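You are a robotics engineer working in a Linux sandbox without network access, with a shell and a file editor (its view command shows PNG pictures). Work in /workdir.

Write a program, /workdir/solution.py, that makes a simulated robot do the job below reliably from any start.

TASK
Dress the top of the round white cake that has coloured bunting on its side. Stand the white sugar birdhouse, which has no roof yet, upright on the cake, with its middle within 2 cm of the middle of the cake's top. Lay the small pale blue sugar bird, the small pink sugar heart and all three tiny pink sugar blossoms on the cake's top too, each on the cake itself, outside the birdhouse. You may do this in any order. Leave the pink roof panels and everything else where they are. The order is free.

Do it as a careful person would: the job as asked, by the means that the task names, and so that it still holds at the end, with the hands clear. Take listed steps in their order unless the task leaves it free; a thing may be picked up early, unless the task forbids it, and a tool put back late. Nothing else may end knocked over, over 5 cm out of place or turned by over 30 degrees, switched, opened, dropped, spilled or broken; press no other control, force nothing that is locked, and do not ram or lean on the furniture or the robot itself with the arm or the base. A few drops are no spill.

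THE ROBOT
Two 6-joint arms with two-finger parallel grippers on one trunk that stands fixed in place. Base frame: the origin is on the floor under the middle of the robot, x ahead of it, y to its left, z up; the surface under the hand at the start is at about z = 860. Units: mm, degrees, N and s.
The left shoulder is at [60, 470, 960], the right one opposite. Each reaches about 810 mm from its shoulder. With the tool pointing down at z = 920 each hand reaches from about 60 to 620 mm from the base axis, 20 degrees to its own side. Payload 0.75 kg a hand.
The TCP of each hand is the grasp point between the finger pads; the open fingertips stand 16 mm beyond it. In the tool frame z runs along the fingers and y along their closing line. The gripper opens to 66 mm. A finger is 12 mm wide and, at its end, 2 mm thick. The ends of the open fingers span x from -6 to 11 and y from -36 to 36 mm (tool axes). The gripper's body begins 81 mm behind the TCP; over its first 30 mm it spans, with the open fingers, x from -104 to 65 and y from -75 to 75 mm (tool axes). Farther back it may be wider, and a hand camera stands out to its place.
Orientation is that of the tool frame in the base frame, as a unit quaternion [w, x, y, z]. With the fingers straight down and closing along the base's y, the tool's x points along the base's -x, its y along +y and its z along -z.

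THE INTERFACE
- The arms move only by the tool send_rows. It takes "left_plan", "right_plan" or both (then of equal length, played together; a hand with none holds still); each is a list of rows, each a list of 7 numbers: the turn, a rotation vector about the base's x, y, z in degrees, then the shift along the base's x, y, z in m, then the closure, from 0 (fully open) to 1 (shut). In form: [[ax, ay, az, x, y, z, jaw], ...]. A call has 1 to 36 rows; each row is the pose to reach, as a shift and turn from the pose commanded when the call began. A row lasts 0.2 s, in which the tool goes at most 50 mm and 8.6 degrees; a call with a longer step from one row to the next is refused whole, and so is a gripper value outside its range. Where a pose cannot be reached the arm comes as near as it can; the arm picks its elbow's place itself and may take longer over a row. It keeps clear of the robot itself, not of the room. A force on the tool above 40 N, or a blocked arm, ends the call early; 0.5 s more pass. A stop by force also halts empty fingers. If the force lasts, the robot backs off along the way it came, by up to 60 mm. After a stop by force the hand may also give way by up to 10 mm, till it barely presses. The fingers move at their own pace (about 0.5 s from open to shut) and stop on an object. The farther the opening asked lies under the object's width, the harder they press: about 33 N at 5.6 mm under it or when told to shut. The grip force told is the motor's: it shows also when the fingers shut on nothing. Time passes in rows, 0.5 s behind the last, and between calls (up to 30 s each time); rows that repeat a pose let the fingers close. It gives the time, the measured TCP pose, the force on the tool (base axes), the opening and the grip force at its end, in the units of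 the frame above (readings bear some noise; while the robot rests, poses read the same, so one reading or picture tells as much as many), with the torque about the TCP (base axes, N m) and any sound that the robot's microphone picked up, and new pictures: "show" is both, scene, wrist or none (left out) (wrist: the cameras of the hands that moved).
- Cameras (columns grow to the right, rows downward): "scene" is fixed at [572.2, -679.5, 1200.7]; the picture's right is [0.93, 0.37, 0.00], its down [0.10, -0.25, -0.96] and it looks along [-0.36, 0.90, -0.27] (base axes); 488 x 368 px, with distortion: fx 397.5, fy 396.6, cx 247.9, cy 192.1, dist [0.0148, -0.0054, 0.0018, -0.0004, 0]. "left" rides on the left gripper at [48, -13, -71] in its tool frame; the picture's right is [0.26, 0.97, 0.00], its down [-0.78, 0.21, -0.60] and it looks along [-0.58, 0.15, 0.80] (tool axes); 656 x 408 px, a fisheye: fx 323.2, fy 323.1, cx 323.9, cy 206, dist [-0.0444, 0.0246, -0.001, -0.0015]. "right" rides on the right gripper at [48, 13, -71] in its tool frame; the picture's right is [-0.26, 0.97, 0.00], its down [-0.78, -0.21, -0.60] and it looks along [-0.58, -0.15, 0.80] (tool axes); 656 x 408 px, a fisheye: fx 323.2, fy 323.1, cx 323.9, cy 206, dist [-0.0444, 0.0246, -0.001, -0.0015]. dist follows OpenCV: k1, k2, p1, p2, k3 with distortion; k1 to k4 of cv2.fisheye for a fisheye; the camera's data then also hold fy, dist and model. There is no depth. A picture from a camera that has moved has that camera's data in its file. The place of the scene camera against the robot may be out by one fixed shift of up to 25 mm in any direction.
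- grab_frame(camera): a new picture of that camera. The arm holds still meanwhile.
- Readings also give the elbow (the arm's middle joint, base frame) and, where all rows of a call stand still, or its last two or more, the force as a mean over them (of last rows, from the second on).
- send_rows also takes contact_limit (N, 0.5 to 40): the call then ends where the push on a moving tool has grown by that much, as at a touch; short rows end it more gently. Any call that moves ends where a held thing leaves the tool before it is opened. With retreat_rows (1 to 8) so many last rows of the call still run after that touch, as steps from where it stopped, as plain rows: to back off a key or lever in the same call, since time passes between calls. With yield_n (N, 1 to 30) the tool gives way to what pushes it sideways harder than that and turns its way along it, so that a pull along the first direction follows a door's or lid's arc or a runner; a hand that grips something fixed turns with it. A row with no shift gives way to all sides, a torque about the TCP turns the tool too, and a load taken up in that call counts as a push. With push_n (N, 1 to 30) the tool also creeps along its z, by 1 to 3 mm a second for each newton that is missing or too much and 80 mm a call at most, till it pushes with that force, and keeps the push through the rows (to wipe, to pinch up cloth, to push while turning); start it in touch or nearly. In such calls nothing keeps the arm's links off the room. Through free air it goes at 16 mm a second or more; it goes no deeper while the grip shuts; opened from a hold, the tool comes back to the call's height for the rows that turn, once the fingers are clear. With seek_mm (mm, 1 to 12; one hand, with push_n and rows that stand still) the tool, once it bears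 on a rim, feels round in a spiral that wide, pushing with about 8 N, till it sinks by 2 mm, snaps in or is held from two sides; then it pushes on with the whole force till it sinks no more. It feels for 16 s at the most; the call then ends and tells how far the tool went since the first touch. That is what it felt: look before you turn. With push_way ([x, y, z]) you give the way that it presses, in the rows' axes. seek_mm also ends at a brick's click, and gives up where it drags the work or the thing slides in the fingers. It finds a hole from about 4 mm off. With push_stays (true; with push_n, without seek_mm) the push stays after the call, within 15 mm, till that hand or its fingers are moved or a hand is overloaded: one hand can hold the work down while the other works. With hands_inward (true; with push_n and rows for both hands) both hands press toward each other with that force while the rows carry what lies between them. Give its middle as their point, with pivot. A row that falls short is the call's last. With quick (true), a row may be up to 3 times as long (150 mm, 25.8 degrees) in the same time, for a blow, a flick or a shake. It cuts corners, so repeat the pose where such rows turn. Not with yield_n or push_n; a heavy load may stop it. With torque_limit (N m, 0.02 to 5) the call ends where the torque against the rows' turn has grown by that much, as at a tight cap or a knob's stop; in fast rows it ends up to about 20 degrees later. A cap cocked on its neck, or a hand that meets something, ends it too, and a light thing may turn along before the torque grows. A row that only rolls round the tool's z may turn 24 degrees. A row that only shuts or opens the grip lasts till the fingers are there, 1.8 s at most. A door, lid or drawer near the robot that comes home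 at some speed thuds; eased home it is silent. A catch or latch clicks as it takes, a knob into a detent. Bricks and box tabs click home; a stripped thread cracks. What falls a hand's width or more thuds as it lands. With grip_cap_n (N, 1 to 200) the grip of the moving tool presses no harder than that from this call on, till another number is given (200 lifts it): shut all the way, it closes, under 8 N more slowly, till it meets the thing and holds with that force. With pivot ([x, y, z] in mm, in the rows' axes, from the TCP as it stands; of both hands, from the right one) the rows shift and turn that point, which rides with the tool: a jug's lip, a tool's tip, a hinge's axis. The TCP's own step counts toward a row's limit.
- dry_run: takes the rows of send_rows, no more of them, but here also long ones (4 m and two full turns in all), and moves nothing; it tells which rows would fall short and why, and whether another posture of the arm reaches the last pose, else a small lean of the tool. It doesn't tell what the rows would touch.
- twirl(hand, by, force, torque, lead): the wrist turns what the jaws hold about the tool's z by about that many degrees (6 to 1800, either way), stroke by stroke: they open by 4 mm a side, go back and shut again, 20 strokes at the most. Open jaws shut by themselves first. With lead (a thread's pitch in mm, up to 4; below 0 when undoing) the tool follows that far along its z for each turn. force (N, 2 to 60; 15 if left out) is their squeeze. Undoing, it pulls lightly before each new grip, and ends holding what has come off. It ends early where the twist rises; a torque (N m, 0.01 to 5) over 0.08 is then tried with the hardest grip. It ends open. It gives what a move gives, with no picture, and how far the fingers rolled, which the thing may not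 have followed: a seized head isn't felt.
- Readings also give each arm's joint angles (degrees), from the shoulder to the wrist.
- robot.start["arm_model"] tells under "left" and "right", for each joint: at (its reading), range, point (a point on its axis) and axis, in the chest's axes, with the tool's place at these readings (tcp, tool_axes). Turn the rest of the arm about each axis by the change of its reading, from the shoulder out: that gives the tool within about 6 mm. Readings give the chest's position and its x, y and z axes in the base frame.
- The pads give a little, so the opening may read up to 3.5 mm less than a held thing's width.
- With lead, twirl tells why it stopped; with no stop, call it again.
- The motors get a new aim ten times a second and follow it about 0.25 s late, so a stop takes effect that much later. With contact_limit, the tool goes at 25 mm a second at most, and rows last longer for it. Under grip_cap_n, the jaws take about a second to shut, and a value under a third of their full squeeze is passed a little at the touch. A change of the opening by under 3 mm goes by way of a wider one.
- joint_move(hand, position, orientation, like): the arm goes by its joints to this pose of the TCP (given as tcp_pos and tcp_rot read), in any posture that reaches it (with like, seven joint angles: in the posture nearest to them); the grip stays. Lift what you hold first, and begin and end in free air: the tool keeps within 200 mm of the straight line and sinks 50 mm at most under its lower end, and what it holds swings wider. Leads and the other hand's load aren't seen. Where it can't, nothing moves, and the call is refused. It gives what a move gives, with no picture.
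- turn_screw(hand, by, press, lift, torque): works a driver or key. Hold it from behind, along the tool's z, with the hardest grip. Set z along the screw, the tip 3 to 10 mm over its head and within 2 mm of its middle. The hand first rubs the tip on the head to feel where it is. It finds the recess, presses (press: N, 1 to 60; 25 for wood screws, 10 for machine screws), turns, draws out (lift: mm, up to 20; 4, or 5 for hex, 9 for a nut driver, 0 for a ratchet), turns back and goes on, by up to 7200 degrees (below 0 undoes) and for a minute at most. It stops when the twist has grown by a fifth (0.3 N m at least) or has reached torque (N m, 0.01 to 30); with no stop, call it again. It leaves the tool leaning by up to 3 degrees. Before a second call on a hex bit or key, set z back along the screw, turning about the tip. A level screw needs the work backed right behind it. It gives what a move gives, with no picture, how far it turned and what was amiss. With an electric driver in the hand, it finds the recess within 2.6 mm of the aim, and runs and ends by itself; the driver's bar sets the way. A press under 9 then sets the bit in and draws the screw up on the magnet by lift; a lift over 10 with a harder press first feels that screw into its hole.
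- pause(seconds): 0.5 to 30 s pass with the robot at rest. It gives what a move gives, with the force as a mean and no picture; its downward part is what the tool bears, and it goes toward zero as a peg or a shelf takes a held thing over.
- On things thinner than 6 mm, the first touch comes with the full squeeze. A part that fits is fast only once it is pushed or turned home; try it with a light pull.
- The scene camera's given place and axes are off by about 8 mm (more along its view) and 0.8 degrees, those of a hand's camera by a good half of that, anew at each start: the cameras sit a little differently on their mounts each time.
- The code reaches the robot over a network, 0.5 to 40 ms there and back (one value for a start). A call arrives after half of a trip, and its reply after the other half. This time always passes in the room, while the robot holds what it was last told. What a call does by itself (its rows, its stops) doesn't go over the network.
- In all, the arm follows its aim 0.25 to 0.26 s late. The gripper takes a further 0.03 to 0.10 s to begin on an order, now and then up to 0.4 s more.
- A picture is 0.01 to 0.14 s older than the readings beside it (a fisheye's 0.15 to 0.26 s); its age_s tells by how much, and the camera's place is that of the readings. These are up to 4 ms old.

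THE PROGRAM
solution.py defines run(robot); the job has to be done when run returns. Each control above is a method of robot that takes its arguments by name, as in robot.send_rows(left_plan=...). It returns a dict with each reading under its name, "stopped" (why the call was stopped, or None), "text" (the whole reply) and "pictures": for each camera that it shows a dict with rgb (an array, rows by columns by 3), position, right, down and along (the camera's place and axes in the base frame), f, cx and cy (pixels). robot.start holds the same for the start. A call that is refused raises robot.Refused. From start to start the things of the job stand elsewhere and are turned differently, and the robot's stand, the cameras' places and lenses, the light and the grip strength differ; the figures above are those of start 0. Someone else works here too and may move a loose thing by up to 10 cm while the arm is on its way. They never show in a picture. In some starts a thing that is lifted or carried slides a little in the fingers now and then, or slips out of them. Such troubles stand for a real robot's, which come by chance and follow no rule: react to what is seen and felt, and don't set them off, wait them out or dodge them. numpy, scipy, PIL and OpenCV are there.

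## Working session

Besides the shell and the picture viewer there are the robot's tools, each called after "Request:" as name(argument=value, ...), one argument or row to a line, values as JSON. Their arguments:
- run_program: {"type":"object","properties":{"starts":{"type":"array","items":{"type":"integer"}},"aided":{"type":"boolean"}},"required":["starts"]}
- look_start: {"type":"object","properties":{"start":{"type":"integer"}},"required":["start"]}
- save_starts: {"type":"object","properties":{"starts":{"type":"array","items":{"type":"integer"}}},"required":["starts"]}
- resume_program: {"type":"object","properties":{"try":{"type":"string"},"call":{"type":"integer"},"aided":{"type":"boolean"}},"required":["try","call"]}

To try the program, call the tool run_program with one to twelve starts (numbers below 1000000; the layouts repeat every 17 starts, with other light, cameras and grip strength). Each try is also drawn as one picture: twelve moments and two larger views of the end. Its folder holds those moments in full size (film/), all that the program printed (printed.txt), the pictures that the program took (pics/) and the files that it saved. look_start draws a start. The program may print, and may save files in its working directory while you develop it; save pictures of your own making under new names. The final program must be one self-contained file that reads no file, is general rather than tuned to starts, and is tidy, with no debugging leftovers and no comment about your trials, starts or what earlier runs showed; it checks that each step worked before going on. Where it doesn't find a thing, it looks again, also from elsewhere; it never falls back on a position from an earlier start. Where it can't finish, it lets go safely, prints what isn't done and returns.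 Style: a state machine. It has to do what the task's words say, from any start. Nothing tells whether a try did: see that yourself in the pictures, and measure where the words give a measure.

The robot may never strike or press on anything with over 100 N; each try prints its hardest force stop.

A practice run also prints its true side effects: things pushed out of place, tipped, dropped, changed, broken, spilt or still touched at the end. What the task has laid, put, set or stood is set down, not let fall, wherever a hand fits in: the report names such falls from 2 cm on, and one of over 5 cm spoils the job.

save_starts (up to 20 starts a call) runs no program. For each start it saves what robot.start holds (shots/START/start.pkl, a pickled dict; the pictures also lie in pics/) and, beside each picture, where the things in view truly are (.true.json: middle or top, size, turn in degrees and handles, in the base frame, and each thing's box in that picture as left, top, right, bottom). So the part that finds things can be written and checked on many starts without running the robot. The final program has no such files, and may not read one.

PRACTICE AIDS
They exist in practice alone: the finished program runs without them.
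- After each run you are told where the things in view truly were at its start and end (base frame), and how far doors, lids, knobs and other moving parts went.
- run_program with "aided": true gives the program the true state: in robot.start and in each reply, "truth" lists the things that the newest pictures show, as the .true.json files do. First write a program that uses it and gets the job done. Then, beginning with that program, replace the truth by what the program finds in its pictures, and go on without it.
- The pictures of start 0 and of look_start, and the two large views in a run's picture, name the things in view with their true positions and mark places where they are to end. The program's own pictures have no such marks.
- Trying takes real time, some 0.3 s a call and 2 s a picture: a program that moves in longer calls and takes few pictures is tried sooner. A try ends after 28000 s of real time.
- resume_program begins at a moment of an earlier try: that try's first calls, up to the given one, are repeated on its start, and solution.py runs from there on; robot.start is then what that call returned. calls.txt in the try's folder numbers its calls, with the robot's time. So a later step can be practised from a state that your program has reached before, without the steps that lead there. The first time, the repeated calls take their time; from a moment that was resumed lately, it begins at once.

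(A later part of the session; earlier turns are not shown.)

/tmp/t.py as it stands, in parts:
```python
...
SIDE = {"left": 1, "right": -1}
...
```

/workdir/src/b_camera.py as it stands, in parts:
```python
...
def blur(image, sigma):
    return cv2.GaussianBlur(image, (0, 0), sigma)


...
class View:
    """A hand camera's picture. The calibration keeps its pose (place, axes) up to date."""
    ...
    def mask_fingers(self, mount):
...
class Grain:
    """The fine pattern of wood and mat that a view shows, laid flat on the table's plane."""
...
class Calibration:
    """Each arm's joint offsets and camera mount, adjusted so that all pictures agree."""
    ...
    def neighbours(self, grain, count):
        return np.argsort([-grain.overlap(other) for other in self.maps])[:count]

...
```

```bash
cd /workdir; cat src/b_camera.py
```

```text
# ------------------------------------------------------------------ pictures and calibration

GRID_ORIGIN = np.array([150.0, -640.0])         # the part of the table that is mapped
GRID_SIZE = np.array([700.0, 1280.0])


def table_grid(step, z=TABLE, origin=GRID_ORIGIN, size=GRID_SIZE):
    x, y = np.meshgrid(*(np.arange(o, o + s, step) for o, s in zip(origin, size)), indexing="ij")
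    return np.stack([x, y, np.full_like(x, z)], -1).astype(np.float32)


def blur(image, sigma):
    return cv2.GaussianBlur(image, (0, 0), sigma)


def disc(radius):
    return cv2.getStructuringElement(cv2.MORPH_ELLIPSE, (2 * radius + 1, 2 * radius + 1))


def finger_sections(opening, side):
    """Corners of a finger's cross-sections from its tip to the rail, in tool axes."""
    middle = (TIP_NEAR + TIP_FAR) / 2
    # height over the tip; then y and half the width, of the inner and of the outer face
    shape = ((0, 0, 5, 2.2, 5), (44, 4.3, 21, 21.3, 14), (54, 5.3, 25, 29, 22),
             (66, 6.5, 25, 31, 22), (72, 7, 18, 33, 18), (97, 7, 20, 33, 20))
    return np.array([[[middle + x * half, side * (opening / 2 + y), TIP_Z - row[0]]
                      for y, half in (row[1:3], row[3:]) for x in (-1, 1)] for row in shape])


def finger_edges(opening):
    """Points on the fingers' outline as the hand camera sees it, and the outline's direction."""
    points, directions = [], []
    for side in (-1, 1):
        def at(x, y, height):
            return np.array([x, side * (opening / 2 + y), TIP_Z - height])
        for a, b, shares in ((at(TIP_NEAR, 2.16, 0), at(14.2, 14.3, 28), np.linspace(0.12, 1, 14)),
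                             (at(TIP_FAR, 0, 0), at(TIP_NEAR, 0, 0), np.linspace(0.2, 0.8, 6)),
                             (at(-14.2, 3.5, 36), at(TIP_FAR, 0, 0), np.linspace(0, 0.9, 14))):
            points.append(a + np.outer(shares, b - a))
            directions.append(np.tile(side * (b - a) / norm(b - a), (len(shares), 1)))
    return np.vstack(points), np.vstack(directions)


class View:
    """A hand camera's picture. The calibration keeps its pose (place, axes) up to date."""

    def __init__(self, hand, reply):
        picture = reply["pictures"][hand]
        self.hand, self.rgb = hand, picture["rgb"]
        self.focal = np.array([picture["f"], picture["fy"]], np.float32)
        self.centre = np.array([picture["cx"], picture["cy"]], np.float32)
        self.lens = [float(k) for k in picture["dist"]]
        self.opening = reply[hand + "_width"]
        self.joints = read_joints(hand, reply)
        self.place = np.array(picture["position"], float)
        self.axes = Rotation.from_matrix(
            np.array([picture[name] for name in ("right", "down", "along")]).T).as_matrix()
        tcp, axes = forward(hand, self.joints)
        self.given_mount = axes.T @ (self.place - tcp), axes.T @ self.axes
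        self.slack = np.zeros(6)        # the turn and shift that the arm's model leaves over
        self.free = None                # the pixels that the fingers don't hide
        self.grain = None

    def stretch(self, angle):
        t, k = angle * angle, self.lens
        return 1 + t * (k[0] + t * (k[1] + t * (k[2] + t * k[3])))

    def pixels_of_local(self, points):
        radius = np.hypot(points[..., 0], points[..., 1]) + 1e-9
        angle = np.minimum(np.arctan2(radius, points[..., 2]), 1.6)
        scale = angle * self.stretch(angle) / radius
        return points[..., :2] * scale[..., None] * self.focal + self.centre

    def local(self, points):
        return (points - self.place.astype(points.dtype)) @ self.axes.astype(points.dtype)

    def pixels(self, points):
        return self.pixels_of_local(self.local(np.asarray(points)))

    def on_plane(self, pixels, z):
        """Where the rays of pixels meet the level plane z."""
        flat = (np.asarray(pixels, float) - self.centre) / self.focal
        radius = angle = norm(flat)[..., None] + 1e-9
        for _ in range(6):
            angle = radius / self.stretch(angle)
        rays = np.concatenate([np.sin(angle) * flat / radius, np.cos(angle)], -1) @ self.axes.T
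        return self.place + rays * (z - self.place[2]) / np.minimum(rays[..., 2:], -1e-3)

    def sample(self, image, points):
        """An image's values at a two-dimensional array of points; 0 outside the picture."""
        where = self.pixels(points).astype(np.float32)
        return cv2.remap(image, where[..., 0], where[..., 1], cv2.INTER_LINEAR)

    def shows(self, points):
        return self.sample(self.free, np.asarray(points, float).reshape(1, -1, 3))[0] > 0.99

    def footprint(self, points):
        """About how many mm of a level surface one pixel covers at points."""
        away = points - self.place.astype(points.dtype)
        return (away * away).sum(-1) / np.abs(away[..., 2]) / self.focal[0]

    def mask_fingers(self, mount):
        lit = cv2.dilate(self.rgb.max(-1), disc(2)) > 12
        hidden = (~lit).astype(np.uint8)
        for side in (-1, 1):
            sections = (finger_sections(self.opening, side) - mount[0]) @ mount[1]
            for pair in zip(sections, sections[1:]):
                hull = cv2.convexHull(self.pixels_of_local(np.vstack(pair)).astype(np.int32))
                cv2.fillConvexPoly(hidden, hull, 1)
        self.free = 1 - cv2.dilate(hidden, disc(3)).astype(np.float32)

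    def surfaces(self):
        """Masks of the bare wood and of the green cutting mat."""
        r, g, b = cv2.split(blur(self.rgb.astype(np.float32), 1))
        wood = ((r > 70) & (r > g) & (g > 1.08 * b) & (r > 1.2 * b)).astype(np.uint8)
        mat = ((g > 1.15 * r) & (g > 45)).astype(np.uint8)
        return (cv2.morphologyEx(wood, cv2.MORPH_OPEN, disc(3)),
                cv2.morphologyEx(mat, cv2.MORPH_CLOSE, disc(2)))


def fit_mount(views):
    """The camera's place and axes on the tool, from the fingers' outline in its pictures."""
    place = np.mean([view.given_mount[0] for view in views], 0)
    axes = Rotation.from_matrix([view.given_mount[1] for view in views]).mean().as_matrix()
    view = views[0]
    bright = np.median([v.rgb.max(-1) for v in views], 0)
    points, directions = finger_edges(np.mean([v.opening for v in views]))

    def project(change, tool_points):
        return view.pixels_of_local((tool_points - place - change[3:]) @ turn(change[:3]) @ axes)

    change = np.zeros(6)
    for reach in (45, 25, 12, 6, 3, 3):
        pixels = project(change, points)
        along = project(change, points + 0.1 * directions) - pixels
        outward = along[:, ::-1] * [1, -1] / norm(along)[:, None]
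        steps = np.arange(-reach - 3, reach + 3.1, 0.25)
        probes = pixels[:, None] + steps[:, None] * outward[:, None]
        values = map_coordinates(bright, [probes[..., 1], probes[..., 0]], order=1, mode="nearest")
        windows = np.lib.stride_tricks.sliding_window_view(values, 25, axis=1)
        dark, light = windows[..., 0], windows[..., -1]
        contrast = (light - dark) / (light + dark + 20) * (dark < 110)
        best = contrast.argmax(1)
        edge = windows[np.arange(len(best)), best]
        lit_share = np.clip((edge - edge[:, :1]) / (edge[:, -1:] - edge[:, :1] + 1e-6), 0, 1)
        found = pixels + (steps[best] + 6.125 - 0.25 * lit_share.sum(1))[:, None] * outward
        weight = (contrast.max(1) > 0.2) / max(0.5, reach / 10)
        change = least_squares(
            lambda c: np.r_[((project(c, points) - found) * outward).sum(1) * weight,
                            c[:3] / 0.4, c[3:] / 8], change, loss="soft_l1").x
    return place + change[3:], turn(change[:3]) @ axes


class Grain:
    """The fine pattern of wood and mat that a view shows, laid flat on the table's plane."""

    def __init__(self, view, step):
        self.view, self.step, self.place, self.axes = view, step, view.place, view.axes
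        grid = table_grid(step)
        wood, mat = view.surfaces()
        usable = cv2.erode((wood | mat) * view.free, disc(2))
        shade = np.log(view.rgb.sum(-1, dtype=np.float32) + 20)
        both = view.sample(cv2.merge([shade, usable, mat.astype(np.float32)]), grid)
        self.seen = ((both[..., 1] > 0.99) & (view.footprint(grid) < 2.6)).astype(np.float32)
        self.on_mat = both[..., 2] > 0.5
        fine, wide = (blur(both[..., 0] * self.seen, mm / step) / (blur(self.seen, mm / step) + 1e-6)
                      for mm in (1.0, 5.0))
        self.pattern = (fine - wide) * self.seen

    def rays(self, cells):
        points = np.c_[GRID_ORIGIN + cells * self.step, np.full(len(cells), TABLE)]
        return (points - self.place) @ self.axes

    def overlap(self, other):
        return float((self.seen[::6, ::6] * other.seen[::6, ::6]).sum())

    def match(self, other, reach):
        """Patches that both show, as a Tie, or None."""
        half, reach = int(24 / self.step), int(reach / self.step)
        shared = cv2.blur(self.seen * other.seen, (2 * half + 1, 2 * half + 1))
        edge, found = half + reach, []
        for i, j in itertools.product(*(range(edge, n - edge, half + 2) for n in shared.shape)):
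            if shared[i, j] < 0.85:
                continue
            score = cv2.matchTemplate(
                other.pattern[i - edge:i + edge + 1, j - edge:j + edge + 1],
                self.pattern[i - half:i + half + 1, j - half:j + half + 1], cv2.TM_CCOEFF_NORMED)
            _, best, _, (col, row) = cv2.minMaxLoc(score)
            if best < 0.6 or min(row, col) < 1 or max(row, col) >= 2 * reach:
                continue
            s = score[row - 1:row + 2, col - 1:col + 2].astype(float)
            cross = (s[2, 0] + s[0, 2] - s[2, 2] - s[0, 0]) / 4
            curve = np.array([[2 * best - s[0, 1] - s[2, 1], cross],
                              [cross, 2 * best - s[1, 0] - s[1, 2]]])
            sharpness, ways = np.linalg.eigh(curve)
            if sharpness[0] < 1e-4:
                continue
            rest = np.linalg.solve(curve, [(s[2, 1] - s[0, 1]) / 2, (s[1, 2] - s[1, 0]) / 2])
            if abs(rest).max() < 1.5:
                weight = ways * np.sqrt(np.minimum(sharpness / (1.02 - best), 1)) @ ways.T
                found.append(((i, j), rest + (i + row - reach, j + col - reach), weight,
                              TABLE + MAT_THICKNESS * self.on_mat[i, j]))
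        if len(found) < 4:
            return None
        here, there, weights, heights = map(np.array, zip(*found))
        return Tie((self.view, other.view), (self.rays(here), other.rays(there)), weights, heights)


@dataclass
class Tie:
    """Rays of two views that meet the table in the same points."""
    views: tuple
    rays: tuple
    weights: np.ndarray
    heights: np.ndarray


class Calibration:
    """Each arm's joint offsets and camera mount, adjusted so that all pictures agree."""

    OFFSET_SPREAD = np.array([0.4, 0.5, 0.6, 3.0, 3.0, 3.0])
    SLACK_SPREAD = np.array([0.1, 0.1, 0.1, 0.5, 0.5, 0.7])

    def __init__(self, views):
        self.views, self.ties = list(views), []
        self.offsets = {hand: np.zeros(6) for hand in SIDE}
        self.mounts = {hand: fit_mount([v for v in views if v.hand == hand]) for hand in SIDE}
        for view in views:
            view.mask_fingers(self.mounts[view.hand])
            self.locate(view)
        for step, reach, tolerance in ((2.0, 36, 3.0), (1.25, 6, 0.5)):
            self.maps = [Grain(view, step) for view in views]
            pairs = {tuple(sorted((i, j))) for i, grain in enumerate(self.maps)
                     for j in self.neighbours(grain, 6) if i != j}
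            self.ties = list(filter(None, (self.maps[i].match(self.maps[j], reach)
                                           for i, j in sorted(pairs))))
            self.adjust(tolerance, 12)

    def add(self, view):
        view.mask_fingers(self.mounts[view.hand])
        self.locate(view)
        grain = Grain(view, self.maps[0].step)
        ties = list(filter(None, (grain.match(self.maps[j], 6) for j in self.neighbours(grain, 3))))
        self.views.append(view)
        self.ties += ties
        if ties:
            self.adjust(0.5, 4)

    def neighbours(self, grain, count):
        return np.argsort([-grain.overlap(other) for other in self.maps])[:count]

    def camera(self, hand, joints):
        tcp, axes = forward(hand, joints)
        return tcp + axes @ self.mounts[hand][0], axes @ self.mounts[hand][1]

    def locate(self, view):
        place, axes = self.camera(view.hand, view.joints + self.offsets[view.hand])
        view.place, view.axes = place + view.slack[3:], turn(view.slack[:3]) @ axes

    def joint_effects(self, view):
        """The camera's turn and shift for a degree of each joint."""
        joints = view.joints + self.offsets[view.hand]
        place, axes = self.camera(view.hand, joints)
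        moved = [self.camera(view.hand, joints + 0.01 * unit) for unit in np.eye(6)]
        return np.array([np.r_[turn_vector(a @ axes.T), p - place] for p, a in moved]).T / 0.01

    @staticmethod
    def landing(view, rays, heights):
        """Where rays meet the table, and how that changes with the camera's turn and shift."""
        rays = rays @ view.axes.T
        rays = rays * ((heights - view.place[2]) / rays[:, 2])[:, None]
        slide = np.zeros((len(rays), 2, 3))
        slide[:, :, :2] = np.eye(2)
        slide[:, :, 2] = -rays[:, :2] / rays[:, 2:]
        swing = np.radians(np.cross(rays[:, None], slide))
        return (view.place + rays)[:, :2], np.concatenate([swing, slide], -1)

    def adjust(self, tolerance, rounds):
        """Robust Gauss-Newton on the joint offsets and on each view's slack."""
        arm_at = {hand: 6 * i + np.arange(6) for i, hand in enumerate(SIDE)}
        view_at = {view: 12 + 6 * i + np.arange(6) for i, view in enumerate(self.views)}
        stiffness = np.r_[np.tile(self.OFFSET_SPREAD, 2),
                          np.tile(self.SLACK_SPREAD, len(self.views))] ** -2.0
        for _ in range(rounds):
            state = np.concatenate([self.offsets[h] for h in SIDE] + [v.slack for v in self.views])
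            effects = {view: np.c_[self.joint_effects(view), np.eye(6)] for view in self.views}
            normal, slope = np.diag(stiffness), stiffness * state
            for tie in self.ties:
                (a, da), (b, db) = (self.landing(view, rays, tie.heights)
                                    for view, rays in zip(tie.views, tie.rays))
                miss = (tie.weights @ (a - b)[..., None])[..., 0]
                trust = 1.5 / tolerance / np.sqrt(1 + (2 * norm(miss) / tolerance) ** 2)
                rows = np.concatenate([da @ effects[tie.views[0]], -db @ effects[tie.views[1]]], -1)
                rows = (tie.weights @ rows * trust[:, None, None]).reshape(-1, 24)
                at = np.concatenate([np.r_[arm_at[v.hand], view_at[v]] for v in tie.views])
                np.add.at(normal, np.ix_(at, at), rows.T @ rows)
                np.add.at(slope, at, rows.T @ (miss * trust[:, None]).ravel())
            state = state - np.linalg.solve(normal, slope)
            self.offsets = {hand: state[arm_at[hand]] for hand in SIDE}
            for view in self.views:
                view.slack = state[view_at[view]]
                self.locate(view)
```

```bash
cd /workdir; cat src/e_arm.py; cat /tmp/survey.py; cat dev/rec.py; cat dev/test_cal.py
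```

```text
# ------------------------------------------------------------------ moving an arm

class Interrupted(Exception):
    """A step didn't go as planned; the job lets go, looks again and plans anew."""


class Arm:
    """Moves one hand's pinch point through stances, making up for its soft joints."""

    FRICTION = np.array([0.2, 0.95, 0.38, 0.12, 0.18, 0.18])    # how far each joint trails
    SAG = np.array([0.0, 1.15, 0.3, 0.0, 0.1, 0.0])

    def __init__(self, robot, hand):
        self.robot, self.hand, self.reply = robot, hand, robot.start
        self.offsets = np.zeros(6)
        self.closure = 0.0
        self.stance = self.aim = None       # where the hand is wanted; the joints last commanded
        self.lead, self.trim = np.zeros(6), np.zeros(6)

    @property
    def opening(self):
        return self.reply[self.hand + "_width"]

    @property
    def upward_force(self):
        return self.reply[self.hand + "_wrist_force"][2]

    def pinch(self):
        """Where the pinch point truly is, and the tool's axes."""
        tcp, axes = forward(self.hand, read_joints(self.hand, self.reply) + self.offsets)
        return tcp + axes @ PINCH, axes

    def joints_at(self, stance):
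        return stance_joints(self.hand, stance) - self.offsets

    def jump(self, stance):
        """Go through free air to a stance, which also tells anew what the robot aims at."""
        self.stance = np.array(stance, float)
        self.lead, self.trim = np.zeros(6), np.zeros(6)
        self.aim = self.joints_at(self.stance) - self.SAG
        tcp, axes = forward(self.hand, self.aim)
        x, y, z, w = Rotation.from_matrix(axes).as_quat().tolist()
        self.reply = self.robot.joint_move(hand=self.hand, position=tcp.tolist(),
                                           orientation=[w, x, y, z])

    def send(self, aims, show=False, **options):
        for first in range(0, len(aims), 36):
            part = aims[first:first + 36]
            tcp, axes = forward(self.hand, self.aim)
            rows = [[*turn_vector(a @ axes.T).tolist(), *((p - tcp) / 1000).tolist(), self.closure]
                    for p, a in (forward(self.hand, aim) for aim in part)]
            shown = "wrist" if show and first + 36 >= len(aims) else "none"
            self.reply = self.robot.send_rows(**{self.hand + "_plan": rows}, show=shown, **options)
            self.aim = part[-1]
            if self.reply["stopped"] or "out of reach" in self.reply["text"]:
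                self.take_measured_stance()
                raise Interrupted(self.reply["stopped"] or "a pose was out of reach")

    def take_measured_stance(self):
        point, axes = self.pinch()
        yaw = self.stance[3] + wrap(bearing(axes[:, 1]) - 90 - self.stance[3])
        self.stance = np.r_[point, yaw, self.stance[4]]
        self.aim = read_joints(self.hand, self.reply)
        self.lead, self.trim = np.zeros(6), self.aim - self.joints_at(self.stance) + self.SAG

    def go(self, *stances, speed=24.0, show=False):
        """Pass through stances, at speed mm a row at most, gently at the start and end of each leg."""
        aims, before = [], self.joints_at(self.stance)
        for goal in stances:
            leg = np.array(goal, float) - self.stance
            rows = max(1, int(np.ceil(1.3 * max(norm(leg[:3]) / speed, norm(leg[3:]) / 5.5))))
            for share in np.linspace(0, 1, rows + 1)[1:]:
                share = 0.5 * share + 0.5 * share * share * (3 - 2 * share)
                joints = self.joints_at(self.stance + share * leg)
                self.lead = np.clip(self.lead + 3 * (joints - before), -self.FRICTION, self.FRICTION)
                aims.append(joints + self.lead - self.SAG + self.trim)
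                before = joints
            self.stance = self.stance + leg
        self.send(aims + aims[-1:] * (2 if show else 0), show)

    def shifted(self, z):
        return np.r_[self.stance[:2], z, self.stance[3:]]

    def correct(self):
        """Learn from how far the joints have stayed off the wanted stance."""
        miss = self.joints_at(self.stance) - read_joints(self.hand, self.reply)
        self.trim = np.clip(self.trim + 0.6 * miss, -2.5, 2.5)

    def grip(self, opening, force=None, show=False):
        self.closure = float(np.clip(1 - opening / FULL_OPENING, 0, 1))
        options = {} if force is None else {"grip_cap_n": force}
        self.send([self.aim] * (3 if force is None else 7), show, **options)


PARK=(200,430,1100,0,0)
SURVEY=[(280,290,1080,10,0),(400,320,1030,-70,10),(440,170,1030,-120,0),(330,90,1050,40,0),(260,130,1050,-30,12)]
def mirror(hand,s): return np.array(s,float)*[1,SIDE[hand],1,SIDE[hand],1]
def run(robot):
    arms={h:Arm(robot,h) for h in SIDE}
    for h in SIDE: arms[h].jump(mirror(h,PARK))
    for h in SIDE:
        for s in SURVEY:
            arms[h].go(mirror(h,s),show=True)
        arms[h].go(mirror(h,PARK))


import pickle as _pk
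class _Rec:
    def __init__(s, r): s._r = r; s.start = r.start; s.Refused = r.Refused; s.log = [('start', {}, r.start)]
    def __getattr__(s, n):
        def f(**k):
            o = getattr(s._r, n)(**k); s.log.append((n, k, o)); return o
        return f
_run = run
def run(robot):
    np.set_printoptions(precision=2, suppress=True, linewidth=200)
    r = _Rec(robot)
    try: _run(r)
    finally: _pk.dump(r.log, open('log.pkl', 'wb'))
import sys,pickle,time
exec(open('/workdir/src/a_geometry.py').read()+open('/workdir/src/b_camera.py').read())
np.set_printoptions(precision=2,suppress=True,linewidth=200)
for run in ('004_start1','004_start10'):
    L=pickle.load(open(f'runs/{run}/log.pkl','rb'))
    V={h:[View(h,o) for t,o,c in L[1:] if t in('view','low') and c['h']==h] for h in SIDE}
    key=V['left'][:13:3]+V['right'][:5]
    t=time.time();C=Calibration(key);print(time.time()-t,len(C.ties),sum(len(t.heights) for t in C.ties))
    for h in SIDE: print(h,C.offsets[h],C.mounts[h][0])
    t=time.time()
    rest=[v for h in SIDE for v in V[h] if v not in key]
    for v in rest: C.add(v)
    print((time.time()-t)/len(rest))
    for h in SIDE: print(h,C.offsets[h])
    S=np.array([v.slack for v in C.views]);print('slack',S.std(0),abs(S).max(0))
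    T={}
    for o in L[0][1]['truth']:
        if o['name'] in('sugar blossom','sugar heart','sugar bird'): T[tuple(o['centre'])]=o
    ims=[]
    for c in T:
        vs=sorted([v for v in C.views if v.shows([c])[0]],key=lambda v:v.footprint(np.array(c)))[:8]
        g=table_grid(0.3,863,np.array(c[:2])-24,[48,48])
        row=[v.sample(v.rgb,g)[:160,:160] for v in vs]
        for im in row: cv2.drawMarker(im,(80,80),(0,255,0),0,6)
        ims.append(np.hstack(row))
    cv2.imwrite(f'/tmp/{run}.png',np.vstack(ims)[...,::-1])
    pickle.dump([(v.hand,v.place,v.axes,v.rgb,v.free) for v in C.views],open(f'/tmp/{run}.pkl','wb'))
v=C.views[0];w=C.views[5]
cv2.imwrite('/tmp/a.png',np.hstack([(u.rgb*(0.5+0.5*u.free[...,None])+60*(1-u.free[...,None])*[1,0,0]).astype(np.uint8) for u in (v,w)])[...,::-1])
```

```bash
cd /workdir; cat > dev/load.py <<'EOF'
import sys,pickle,time,glob,json,os
for f in sorted(glob.glob('/workdir/src/[a-e]_*.py')): exec(compile(open(f).read(),f,'exec'))
np.set_printoptions(precision=2,suppress=True,linewidth=200)
def views_of(run):
    L=pickle.load(open(f'/workdir/runs/{run}/log.pkl','rb'))
    V=[]
    for n,k,o in L[1:]:
        for h in SIDE:
            if h in (o.get('pictures') or {}): V.append(View(h,o))
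    return L,V
def truth_of(s):
    T={}
    for f in glob.glob(f'/workdir/shots/{s%17}/pics/*.true.json')+glob.glob(f'/workdir/shots/{s%17}/*.true.json'):
        j=json.load(open(f))
        for o in (j if isinstance(j,list) else j.get('things',j)):
            T[(o['name'],tuple(np.round(o.get('centre') or o.get('top'))))]=o
    return list(T.values())
EOF
ls shots/0 shots/0/*; head -c 1500 shots/0/pics/*scene*.true.json
cat > /tmp/t1.py <<'EOF'
exec(open('/workdir/dev/load.py').read())
for s in (0,2,3,5,6,7,9,13,14,15):
    L,V=views_of(f'006_start{s}')
    t=time.time();C=Calibration(V)
    S=np.array([v.slack for v in C.views])
    print(s,round(time.time()-t,1),len(C.ties),sum(len(t.heights) for t in C.ties),'slack',S.std(0))
    for h in SIDE: print('   ',h,C.offsets[h],C.mounts[h][0])
    C.maps=None
    pickle.dump((C.offsets,C.mounts,[(v.place,v.axes,v.slack) for v in V]),open(f'/tmp/cal{s}.pkl','wb'))
EOF
python /tmp/t1.py
```

```text
shots/0/start.pkl

shots/0:
pics
start.pkl

shots/0/pics:
000_left.json
000_left.png
000_left.true.json
000_right.json
000_right.png
000_right.true.json
000_scene.json
000_scene.png
000_scene.true.json
{"time_s": 0.0, "things": [{"name": "sugar bird", "centre": [503.0, 207.0, 862.0], "size": [29.0, 26.0, 3.0], "yaw": 102.0, "tilt": 0, "foot_top_z": [860.0, 863.0], "box": [352, 226, 365, 231]}, {"name": "display cake top", "top": [340.0, 0.0, 960.0], "size": [120.0, 120.0], "yaw": -90.0}, {"name": "sugar blossom", "centre": [454.0, -238.0, 862.0], "size": [11.0, 10.0, 4.0], "yaw": 72.0, "tilt": 0, "foot_top_z": [860.0, 864.0], "box": [272, 341, 280, 347]}, {"name": "sugar blossom", "centre": [373.0, -131.0, 862.0], "size": [11.0, 10.0, 4.0], "yaw": 65.0, "tilt": 0, "foot_top_z": [860.0, 864.0], "box": [245, 289, 251, 293]}, {"name":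 "sugar blossom", "centre": [403.0, 236.0, 862.0], "size": [11.0, 10.0, 4.0], "yaw": 31.0, "tilt": 0, "foot_top_z": [860.0, 864.0]}, {"name": "sugar heart", "centre": [427.0, 162.0, 861.0], "size": [16.0, 14.0, 3.0], "yaw": -27.0, "tilt": 0, "foot_top_z": [860.0, 863.0]}, {"name": "sugar birdhouse", "centre": [329.0, -240.0, 905.0], "size": [68.0, 46.0, 89.0], "yaw": 0.0, "tilt": 0, "foot_top_z": [860.0, 949.0], "box": [156, 257, 216, 337]}, {"name": "display cake", "centre": [340.0, 0.0, 910.0], "size": [152.0, 152.0, 100.0], "yaw": -90.0, "tilt": 0, "foot_top_z": [860.0, 960.0], "box": [215, 195, 300, 274]}, {"name": "kitchen scale tare button", "centre": [524.0, 680.0, 879.0], "handles": [[524.0, 680.0, 881.0]], "moves": "slides", "axis": [0.0, 0.0, -1.0], "now": -0.0, "shut_open": [0.0, 2.0]}, {"name": "dried paste offcut", "centre": [541.0, 60 4.1 26 817 slack [0.13 0.13 0.08 0.4  0.33 0.64]
    left [ 0.89 -0.23  0.26 -2.69 -1.27  0.68] [ 49.29 -13.09 -76.18]
    right [-0.75 -0.31  0.29  1.99 -1.13 -0.33] [ 46.25  15.97 -75.  ]
2 4.2 25 885 slack [0.12 0.12 0.04 0.34 0.22 0.46]
    left [-0.19  0.19 -0.39  1.62 -0.58  1.83] [ 50.54  -8.99 -80.51]
    right [ 1.52  0.17 -0.05 -3.36 -3.04 -2.31] [ 47.55  15.67 -70.46]
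3 4.4 27 920 slack [0.15 0.17 0.07 0.35 0.26 0.45]
    left [ 0.81 -0.25 -0.02 -2.19 -1.63  2.23] [ 51.23 -10.88 -72.92]
    right [ 0.13 -0.5   0.53 -0.23 -2.62  1.69] [ 52.06  14.39 -80.99]
5 4.4 24 886 slack [0.15 0.15 0.05 0.6  0.44 0.55]
    left [ 0.06 -0.45  0.42 -1.31 -0.5   1.4 ] [ 44.56 -11.75 -71.5 ]
    right [-1.98 -0.51  0.41  4.45  2.18  2.37] [ 55.58  16.6  -74.43]
6 3.9 20 749 slack [0.13 0.12 0.05 0.27 0.26 0.64]
    left [-0.    0.15 -0.05  6.17 -1.2  -0.71] [ 47.37 -10.46 -73.11]
    right [ 0.   -0.19 -0.06  2.01 -0.73 -2.29] [ 44.06  17.39 -77.1 ]
7 3.4 23 851 slack [0.19 0.13 0.06 0.44 0.34 0.66]
    left [-0.63 -0.25  0.56 -0.25 -1.64 -0.48] [ 48.39 -17.26 -70.96]
    right [-1.72 -0.38  0.25  3.05  2.29 -1.86] [ 47.48  10.04 -74.27]
9 4.5 20 874 slack [0.12 0.06 0.04 0.33 0.22 0.51]
    left [-0.    0.08  0.11  1.94  1.11 -1.47] [ 43.93 -15.92 -70.87]
    right [ 0.   -0.01  0.29 -2.64 -1.21  1.01] [ 41.46  11.37 -62.71]
13 4.6 26 955 slack [0.13 0.12 0.07 0.38 0.21 0.28]
    left [ 0.91 -0.05 -0.37 -2.8   0.38  0.1 ] [ 46.4  -12.48 -66.61]
    right [ 0.96 -0.26  0.43 -3.09 -0.63 -1.04] [ 49.56  10.49 -72.58]
14 4.6 26 944 slack [0.11 0.12 0.06 0.53 0.37 0.47]
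    left [ 0.19 -0.33  0.34 -2.76 -2.5  -3.85] [ 46.82 -12.37 -66.21]
    right [-1.41 -0.61  0.79  2.01  0.2  -1.84] [ 43.26  11.59 -67.25]
15 3.7 27 927 slack [0.11 0.14 0.04 0.29 0.28 0.26]
    left [-0.28  0.18 -0.44  0.72 -0.77  2.99] [ 49.08 -13.17 -71.27]
    right [ 0.45  0.08 -0.08 -1.44 -0.81  5.02] [ 46.45  13.03 -66.01]
```

```bash
cd /workdir; cat >> dev/load.py <<'EOF'
def truth_of(s):
    T={}
    for f in glob.glob(f'/workdir/shots/{s%17}/pics/*.true.json'):
        for o in json.load(open(f))['things']:
            if o['name'].startswith(('sugar b','sugar h','display cake')): T[(o['name'],tuple(np.round(o.get('centre') or o.get('top'))))]=o
    return list(T.values())
def calibrated(s):
    L,V=views_of(f'006_start{s}')
    off,mounts,P=pickle.load(open(f'/tmp/cal{s}.pkl','rb'))
    for v,p in zip(V,P): v.place,v.axes,v.slack=p; v.mask_fingers(mounts[v.hand])
    return V
def sheet(ims,cols,name,scale=1):
    ims=list(ims)
    while len(ims)%cols: ims.append(np.zeros_like(ims[0]))
    im=np.vstack([np.hstack(ims[i:i+cols]) for i in range(0,len(ims),cols)])
    if scale!=1: im=cv2.resize(im,None,fx=scale,fy=scale,interpolation=cv2.INTER_AREA if scale<1 else cv2.INTER_NEAREST)
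    cv2.imwrite(name,np.ascontiguousarray(im[...,::-1]))
STARTS=(0,2,3,5,6,7,9,13,14,15)
EOF
cat > /tmp/t2.py <<'EOF'
exec(open('/workdir/dev/load.py').read())
V=calibrated(6)
sheet([v.rgb for v in V],3,'/tmp/a.png',0.9)
EOF
python /tmp/t2.py
```

```text
(no output)
```

View /tmp/a.png

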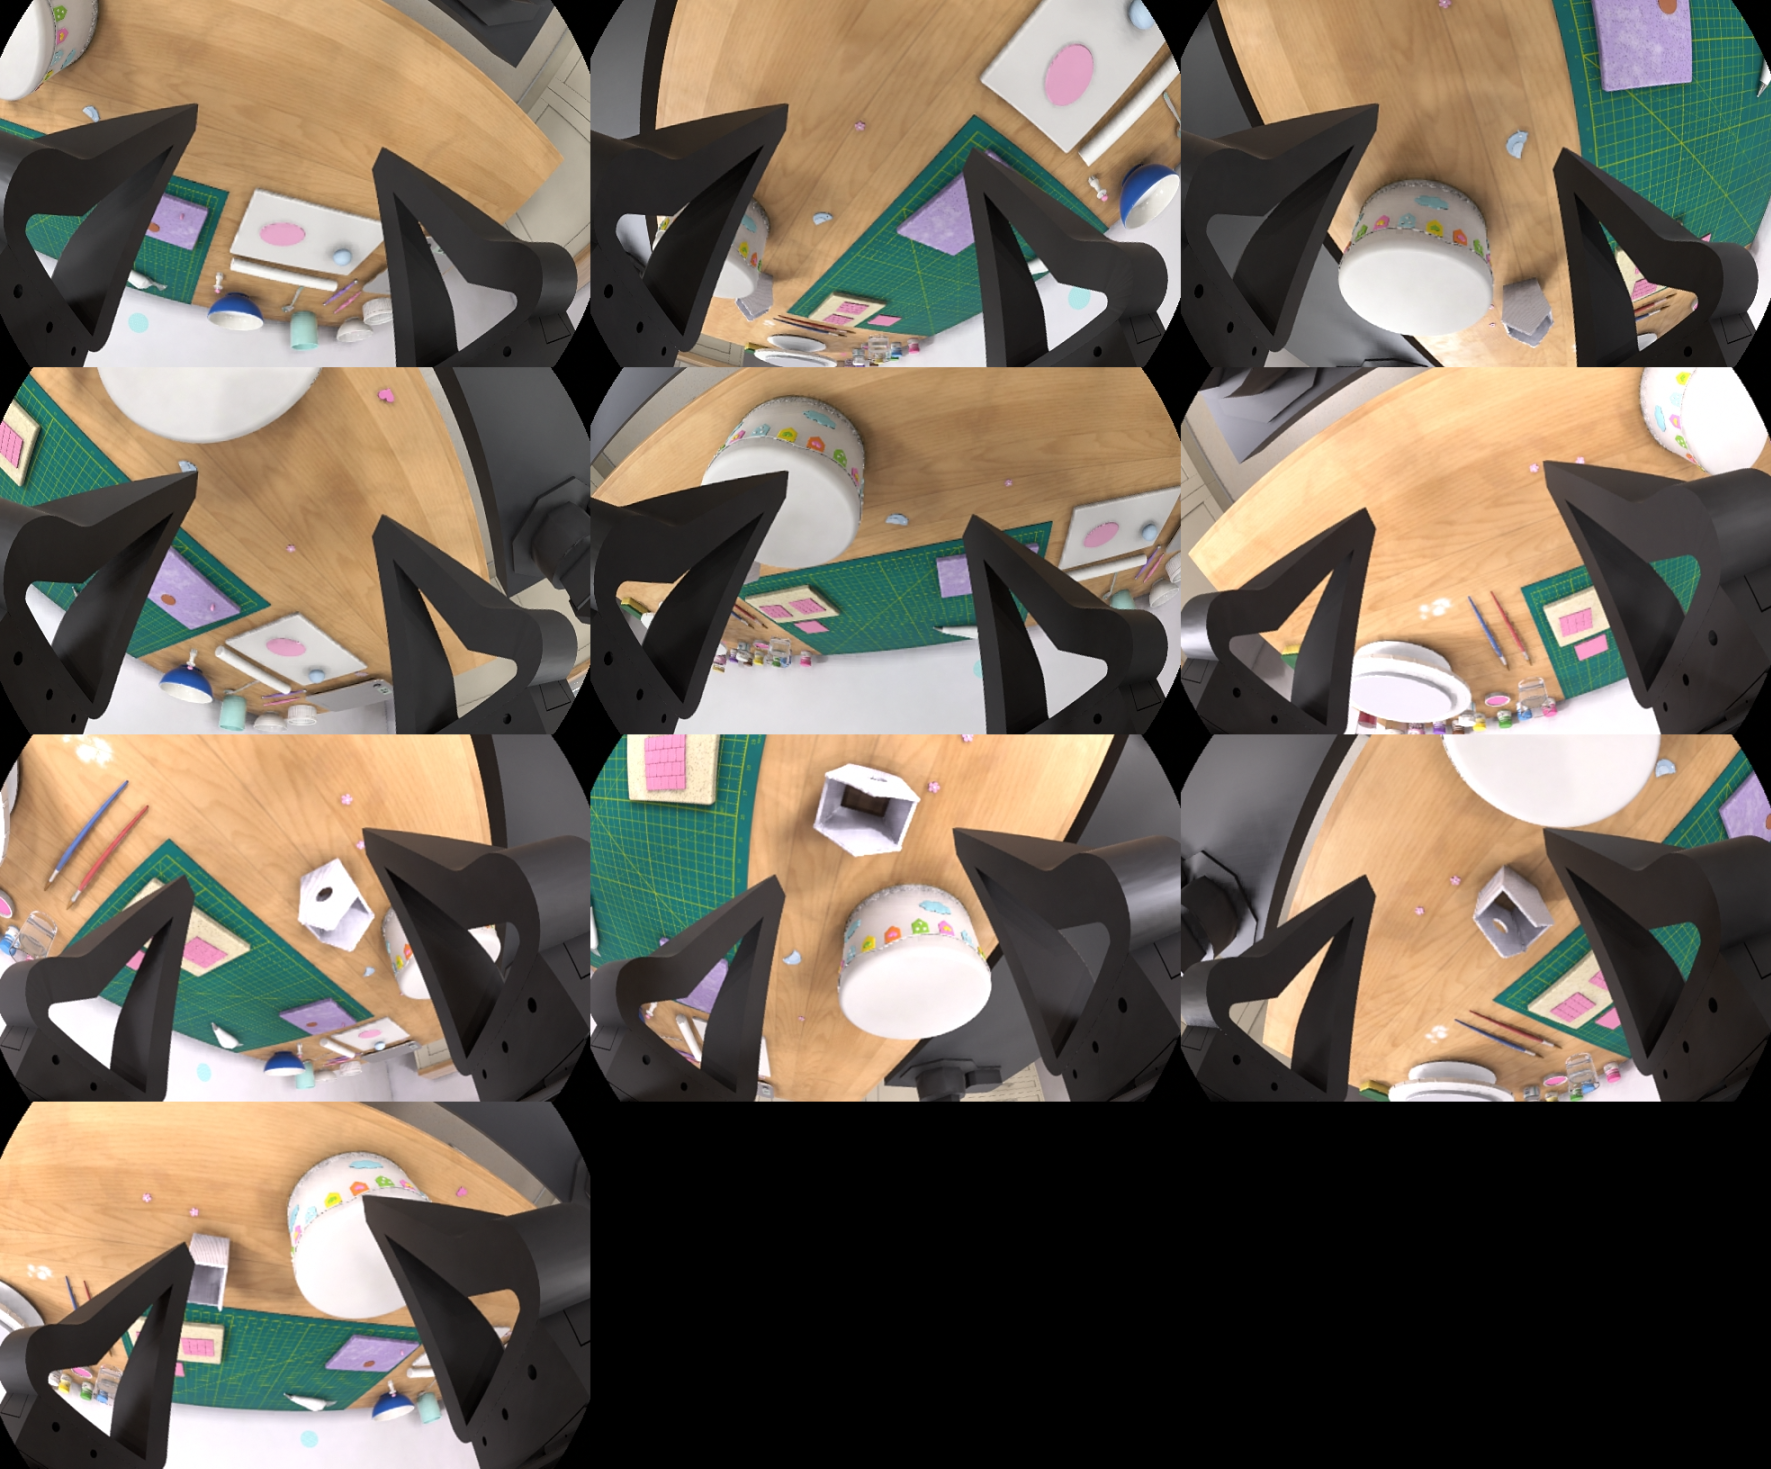

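```bash
cd /workdir; python - <<'EOF'
s=open('src/b_camera.py').read()
s=s.replace("        self.grain = None\n","")
s=s.replace("""        for step, reach, tolerance in ((2.0, 36, 3.0), (1.25, 6, 0.5)):
            self.maps = [Grain(view, step) for view in views]
            pairs = {tuple(sorted((i, j))) for i, grain in enumerate(self.maps)
                     for j in self.neighbours(grain, 6) if i != j}
""","""        for step, reach, tolerance in ((2.0, 36, 3.0), (2.0, 36, 1.5), (1.25, 6, 0.5)):
            self.maps = [Grain(view, step) for view in views]
            pairs = {tuple(sorted((i, j))) for i, grain in enumerate(self.maps)
                     for j in self.neighbours(grain, 8) if i != j}
""")
open('src/b_camera.py','w').write(s)
EOF
cat > /tmp/t1.py <<'EOF'
exec(open('/workdir/dev/load.py').read())
for s in STARTS:
    L,V=views_of(f'006_start{s}')
    t=time.time();C=Calibration(V)
    S=np.array([v.slack for v in C.views])
    print(s,round(time.time()-t,1),len(C.ties),sum(len(t.heights) for t in C.ties),'cross',[len(t.heights) for t in C.ties if t.views[0].hand!=t.views[1].hand],'slack',S.std(0))
    for h in SIDE: print('   ',h,C.offsets[h],C.mounts[h][0])
    C.maps=None
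    pickle.dump((C.offsets,C.mounts,[(v.place,v.axes,v.slack) for v in V]),open(f'/tmp/cal{s}.pkl','wb'))
EOF
python /tmp/t1.py
cat > /tmp/t2.py <<'EOF'
exec(open('/workdir/dev/load.py').read())
ims=[]
for s in (0,5,6,9,13,15):
    V=calibrated(s)
    for v in (V[2],V[7]):
        f=blur(v.rgb.astype(np.float32),0.7)
        p=f.min(-1)/(f.max(-1)+8)*np.clip((f.max(-1)-50)/50,0,1)
        ims+= [v.rgb, np.repeat((p*255).astype(np.uint8)[...,None],3,-1)]
sheet(ims,4,'/tmp/a.png',0.7)
EOF
python /tmp/t2.py
```

```text
0 6.1 32 864 cross [11, 9, 10, 22, 9, 6, 7, 9, 9, 6, 10, 4] slack [0.14 0.14 0.08 0.41 0.3  0.64]
    left [ 0.92 -0.19  0.2  -2.72 -1.26  0.72] [ 49.29 -13.09 -76.18]
    right [-0.81 -0.31  0.32  2.02 -1.16 -0.35] [ 46.25  15.97 -75.  ]
2 6.1 28 892 cross [10, 7, 11, 7, 4, 4, 7, 6] slack [0.13 0.11 0.04 0.34 0.25 0.45]
    left [-0.25  0.16 -0.4   1.63 -0.55  1.84] [ 50.54  -8.99 -80.51]
    right [ 1.53  0.14  0.03 -3.37 -3.09 -2.31] [ 47.55  15.67 -70.46]
3 4.4 32 960 cross [8, 5, 5, 15, 15, 5, 12, 13, 15, 5, 11, 10] slack [0.15 0.18 0.07 0.37 0.27 0.45]
    left [ 0.81 -0.23 -0.05 -2.21 -1.62  2.24] [ 51.23 -10.88 -72.92]
    right [ 0.11 -0.51  0.57 -0.22 -2.64  1.69] [ 52.06  14.39 -80.99]
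5 6.4 29 900 cross [7, 4, 15, 9, 4, 5, 11, 5, 5] slack [0.15 0.16 0.05 0.61 0.44 0.59]
    left [ 0.11 -0.46  0.45 -1.35 -0.52  1.43] [ 44.56 -11.75 -71.5 ]
    right [-2.01 -0.53  0.43  4.47  2.18  2.35] [ 55.58  16.6  -74.43]
6 4.3 27 818 cross [9, 4, 16, 4, 11, 6, 7] slack [0.13 0.13 0.06 0.39 0.27 0.55]
    left [-2.2   0.2  -0.26  6.12 -1.08 -0.65] [ 47.37 -10.46 -73.11]
    right [-0.68 -0.1  -0.1   2.09 -0.8  -2.28] [ 44.06  17.39 -77.1 ]
7 4.5 27 883 cross [4, 4, 7, 4, 4, 10, 4] slack [0.2  0.12 0.06 0.51 0.3  0.67]
    left [-0.58 -0.25  0.51 -0.25 -1.63 -0.44] [ 48.39 -17.26 -70.96]
    right [-1.83 -0.36  0.31  3.09  2.24 -1.87] [ 47.48  10.04 -74.27]
9 4.4 20 871 cross [] slack [0.13 0.07 0.04 0.32 0.23 0.52]
    left [-0.    0.09  0.1   1.94  1.12 -1.48] [ 43.93 -15.92 -70.87]
    right [ 0.    0.    0.29 -2.64 -1.21  1.  ] [ 41.46  11.37 -62.71]
13 4.6 29 955 cross [9, 5, 18, 7, 7, 6, 7, 4, 5] slack [0.13 0.12 0.07 0.35 0.2  0.28]
    left [ 0.94 -0.08 -0.32 -2.81  0.35  0.13] [ 46.4  -12.48 -66.61]
    right [ 0.97 -0.24  0.4  -3.09 -0.61 -1.05] [ 49.56  10.49 -72.58]
14 4.5 31 979 cross [12, 7, 25, 5, 10, 11, 6, 5, 8, 11, 6] slack [0.12 0.12 0.06 0.52 0.38 0.5 ]
    left [ 0.18 -0.33  0.33 -2.75 -2.49 -3.84] [ 46.82 -12.37 -66.21]
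    right [-1.43 -0.63  0.83  2.04  0.18 -1.84] [ 43.26  11.59 -67.25]
15 4.4 31 955 cross [14, 5, 5, 22, 12, 5, 8, 10, 15, 10, 6] slack [0.11 0.14 0.04 0.3  0.3  0.26]
    left [-0.25  0.21 -0.48  0.69 -0.75  3.01] [ 49.08 -13.17 -71.27]
    right [ 0.44  0.08 -0.07 -1.43 -0.82  5.02] [ 46.45  13.03 -66.01]
```

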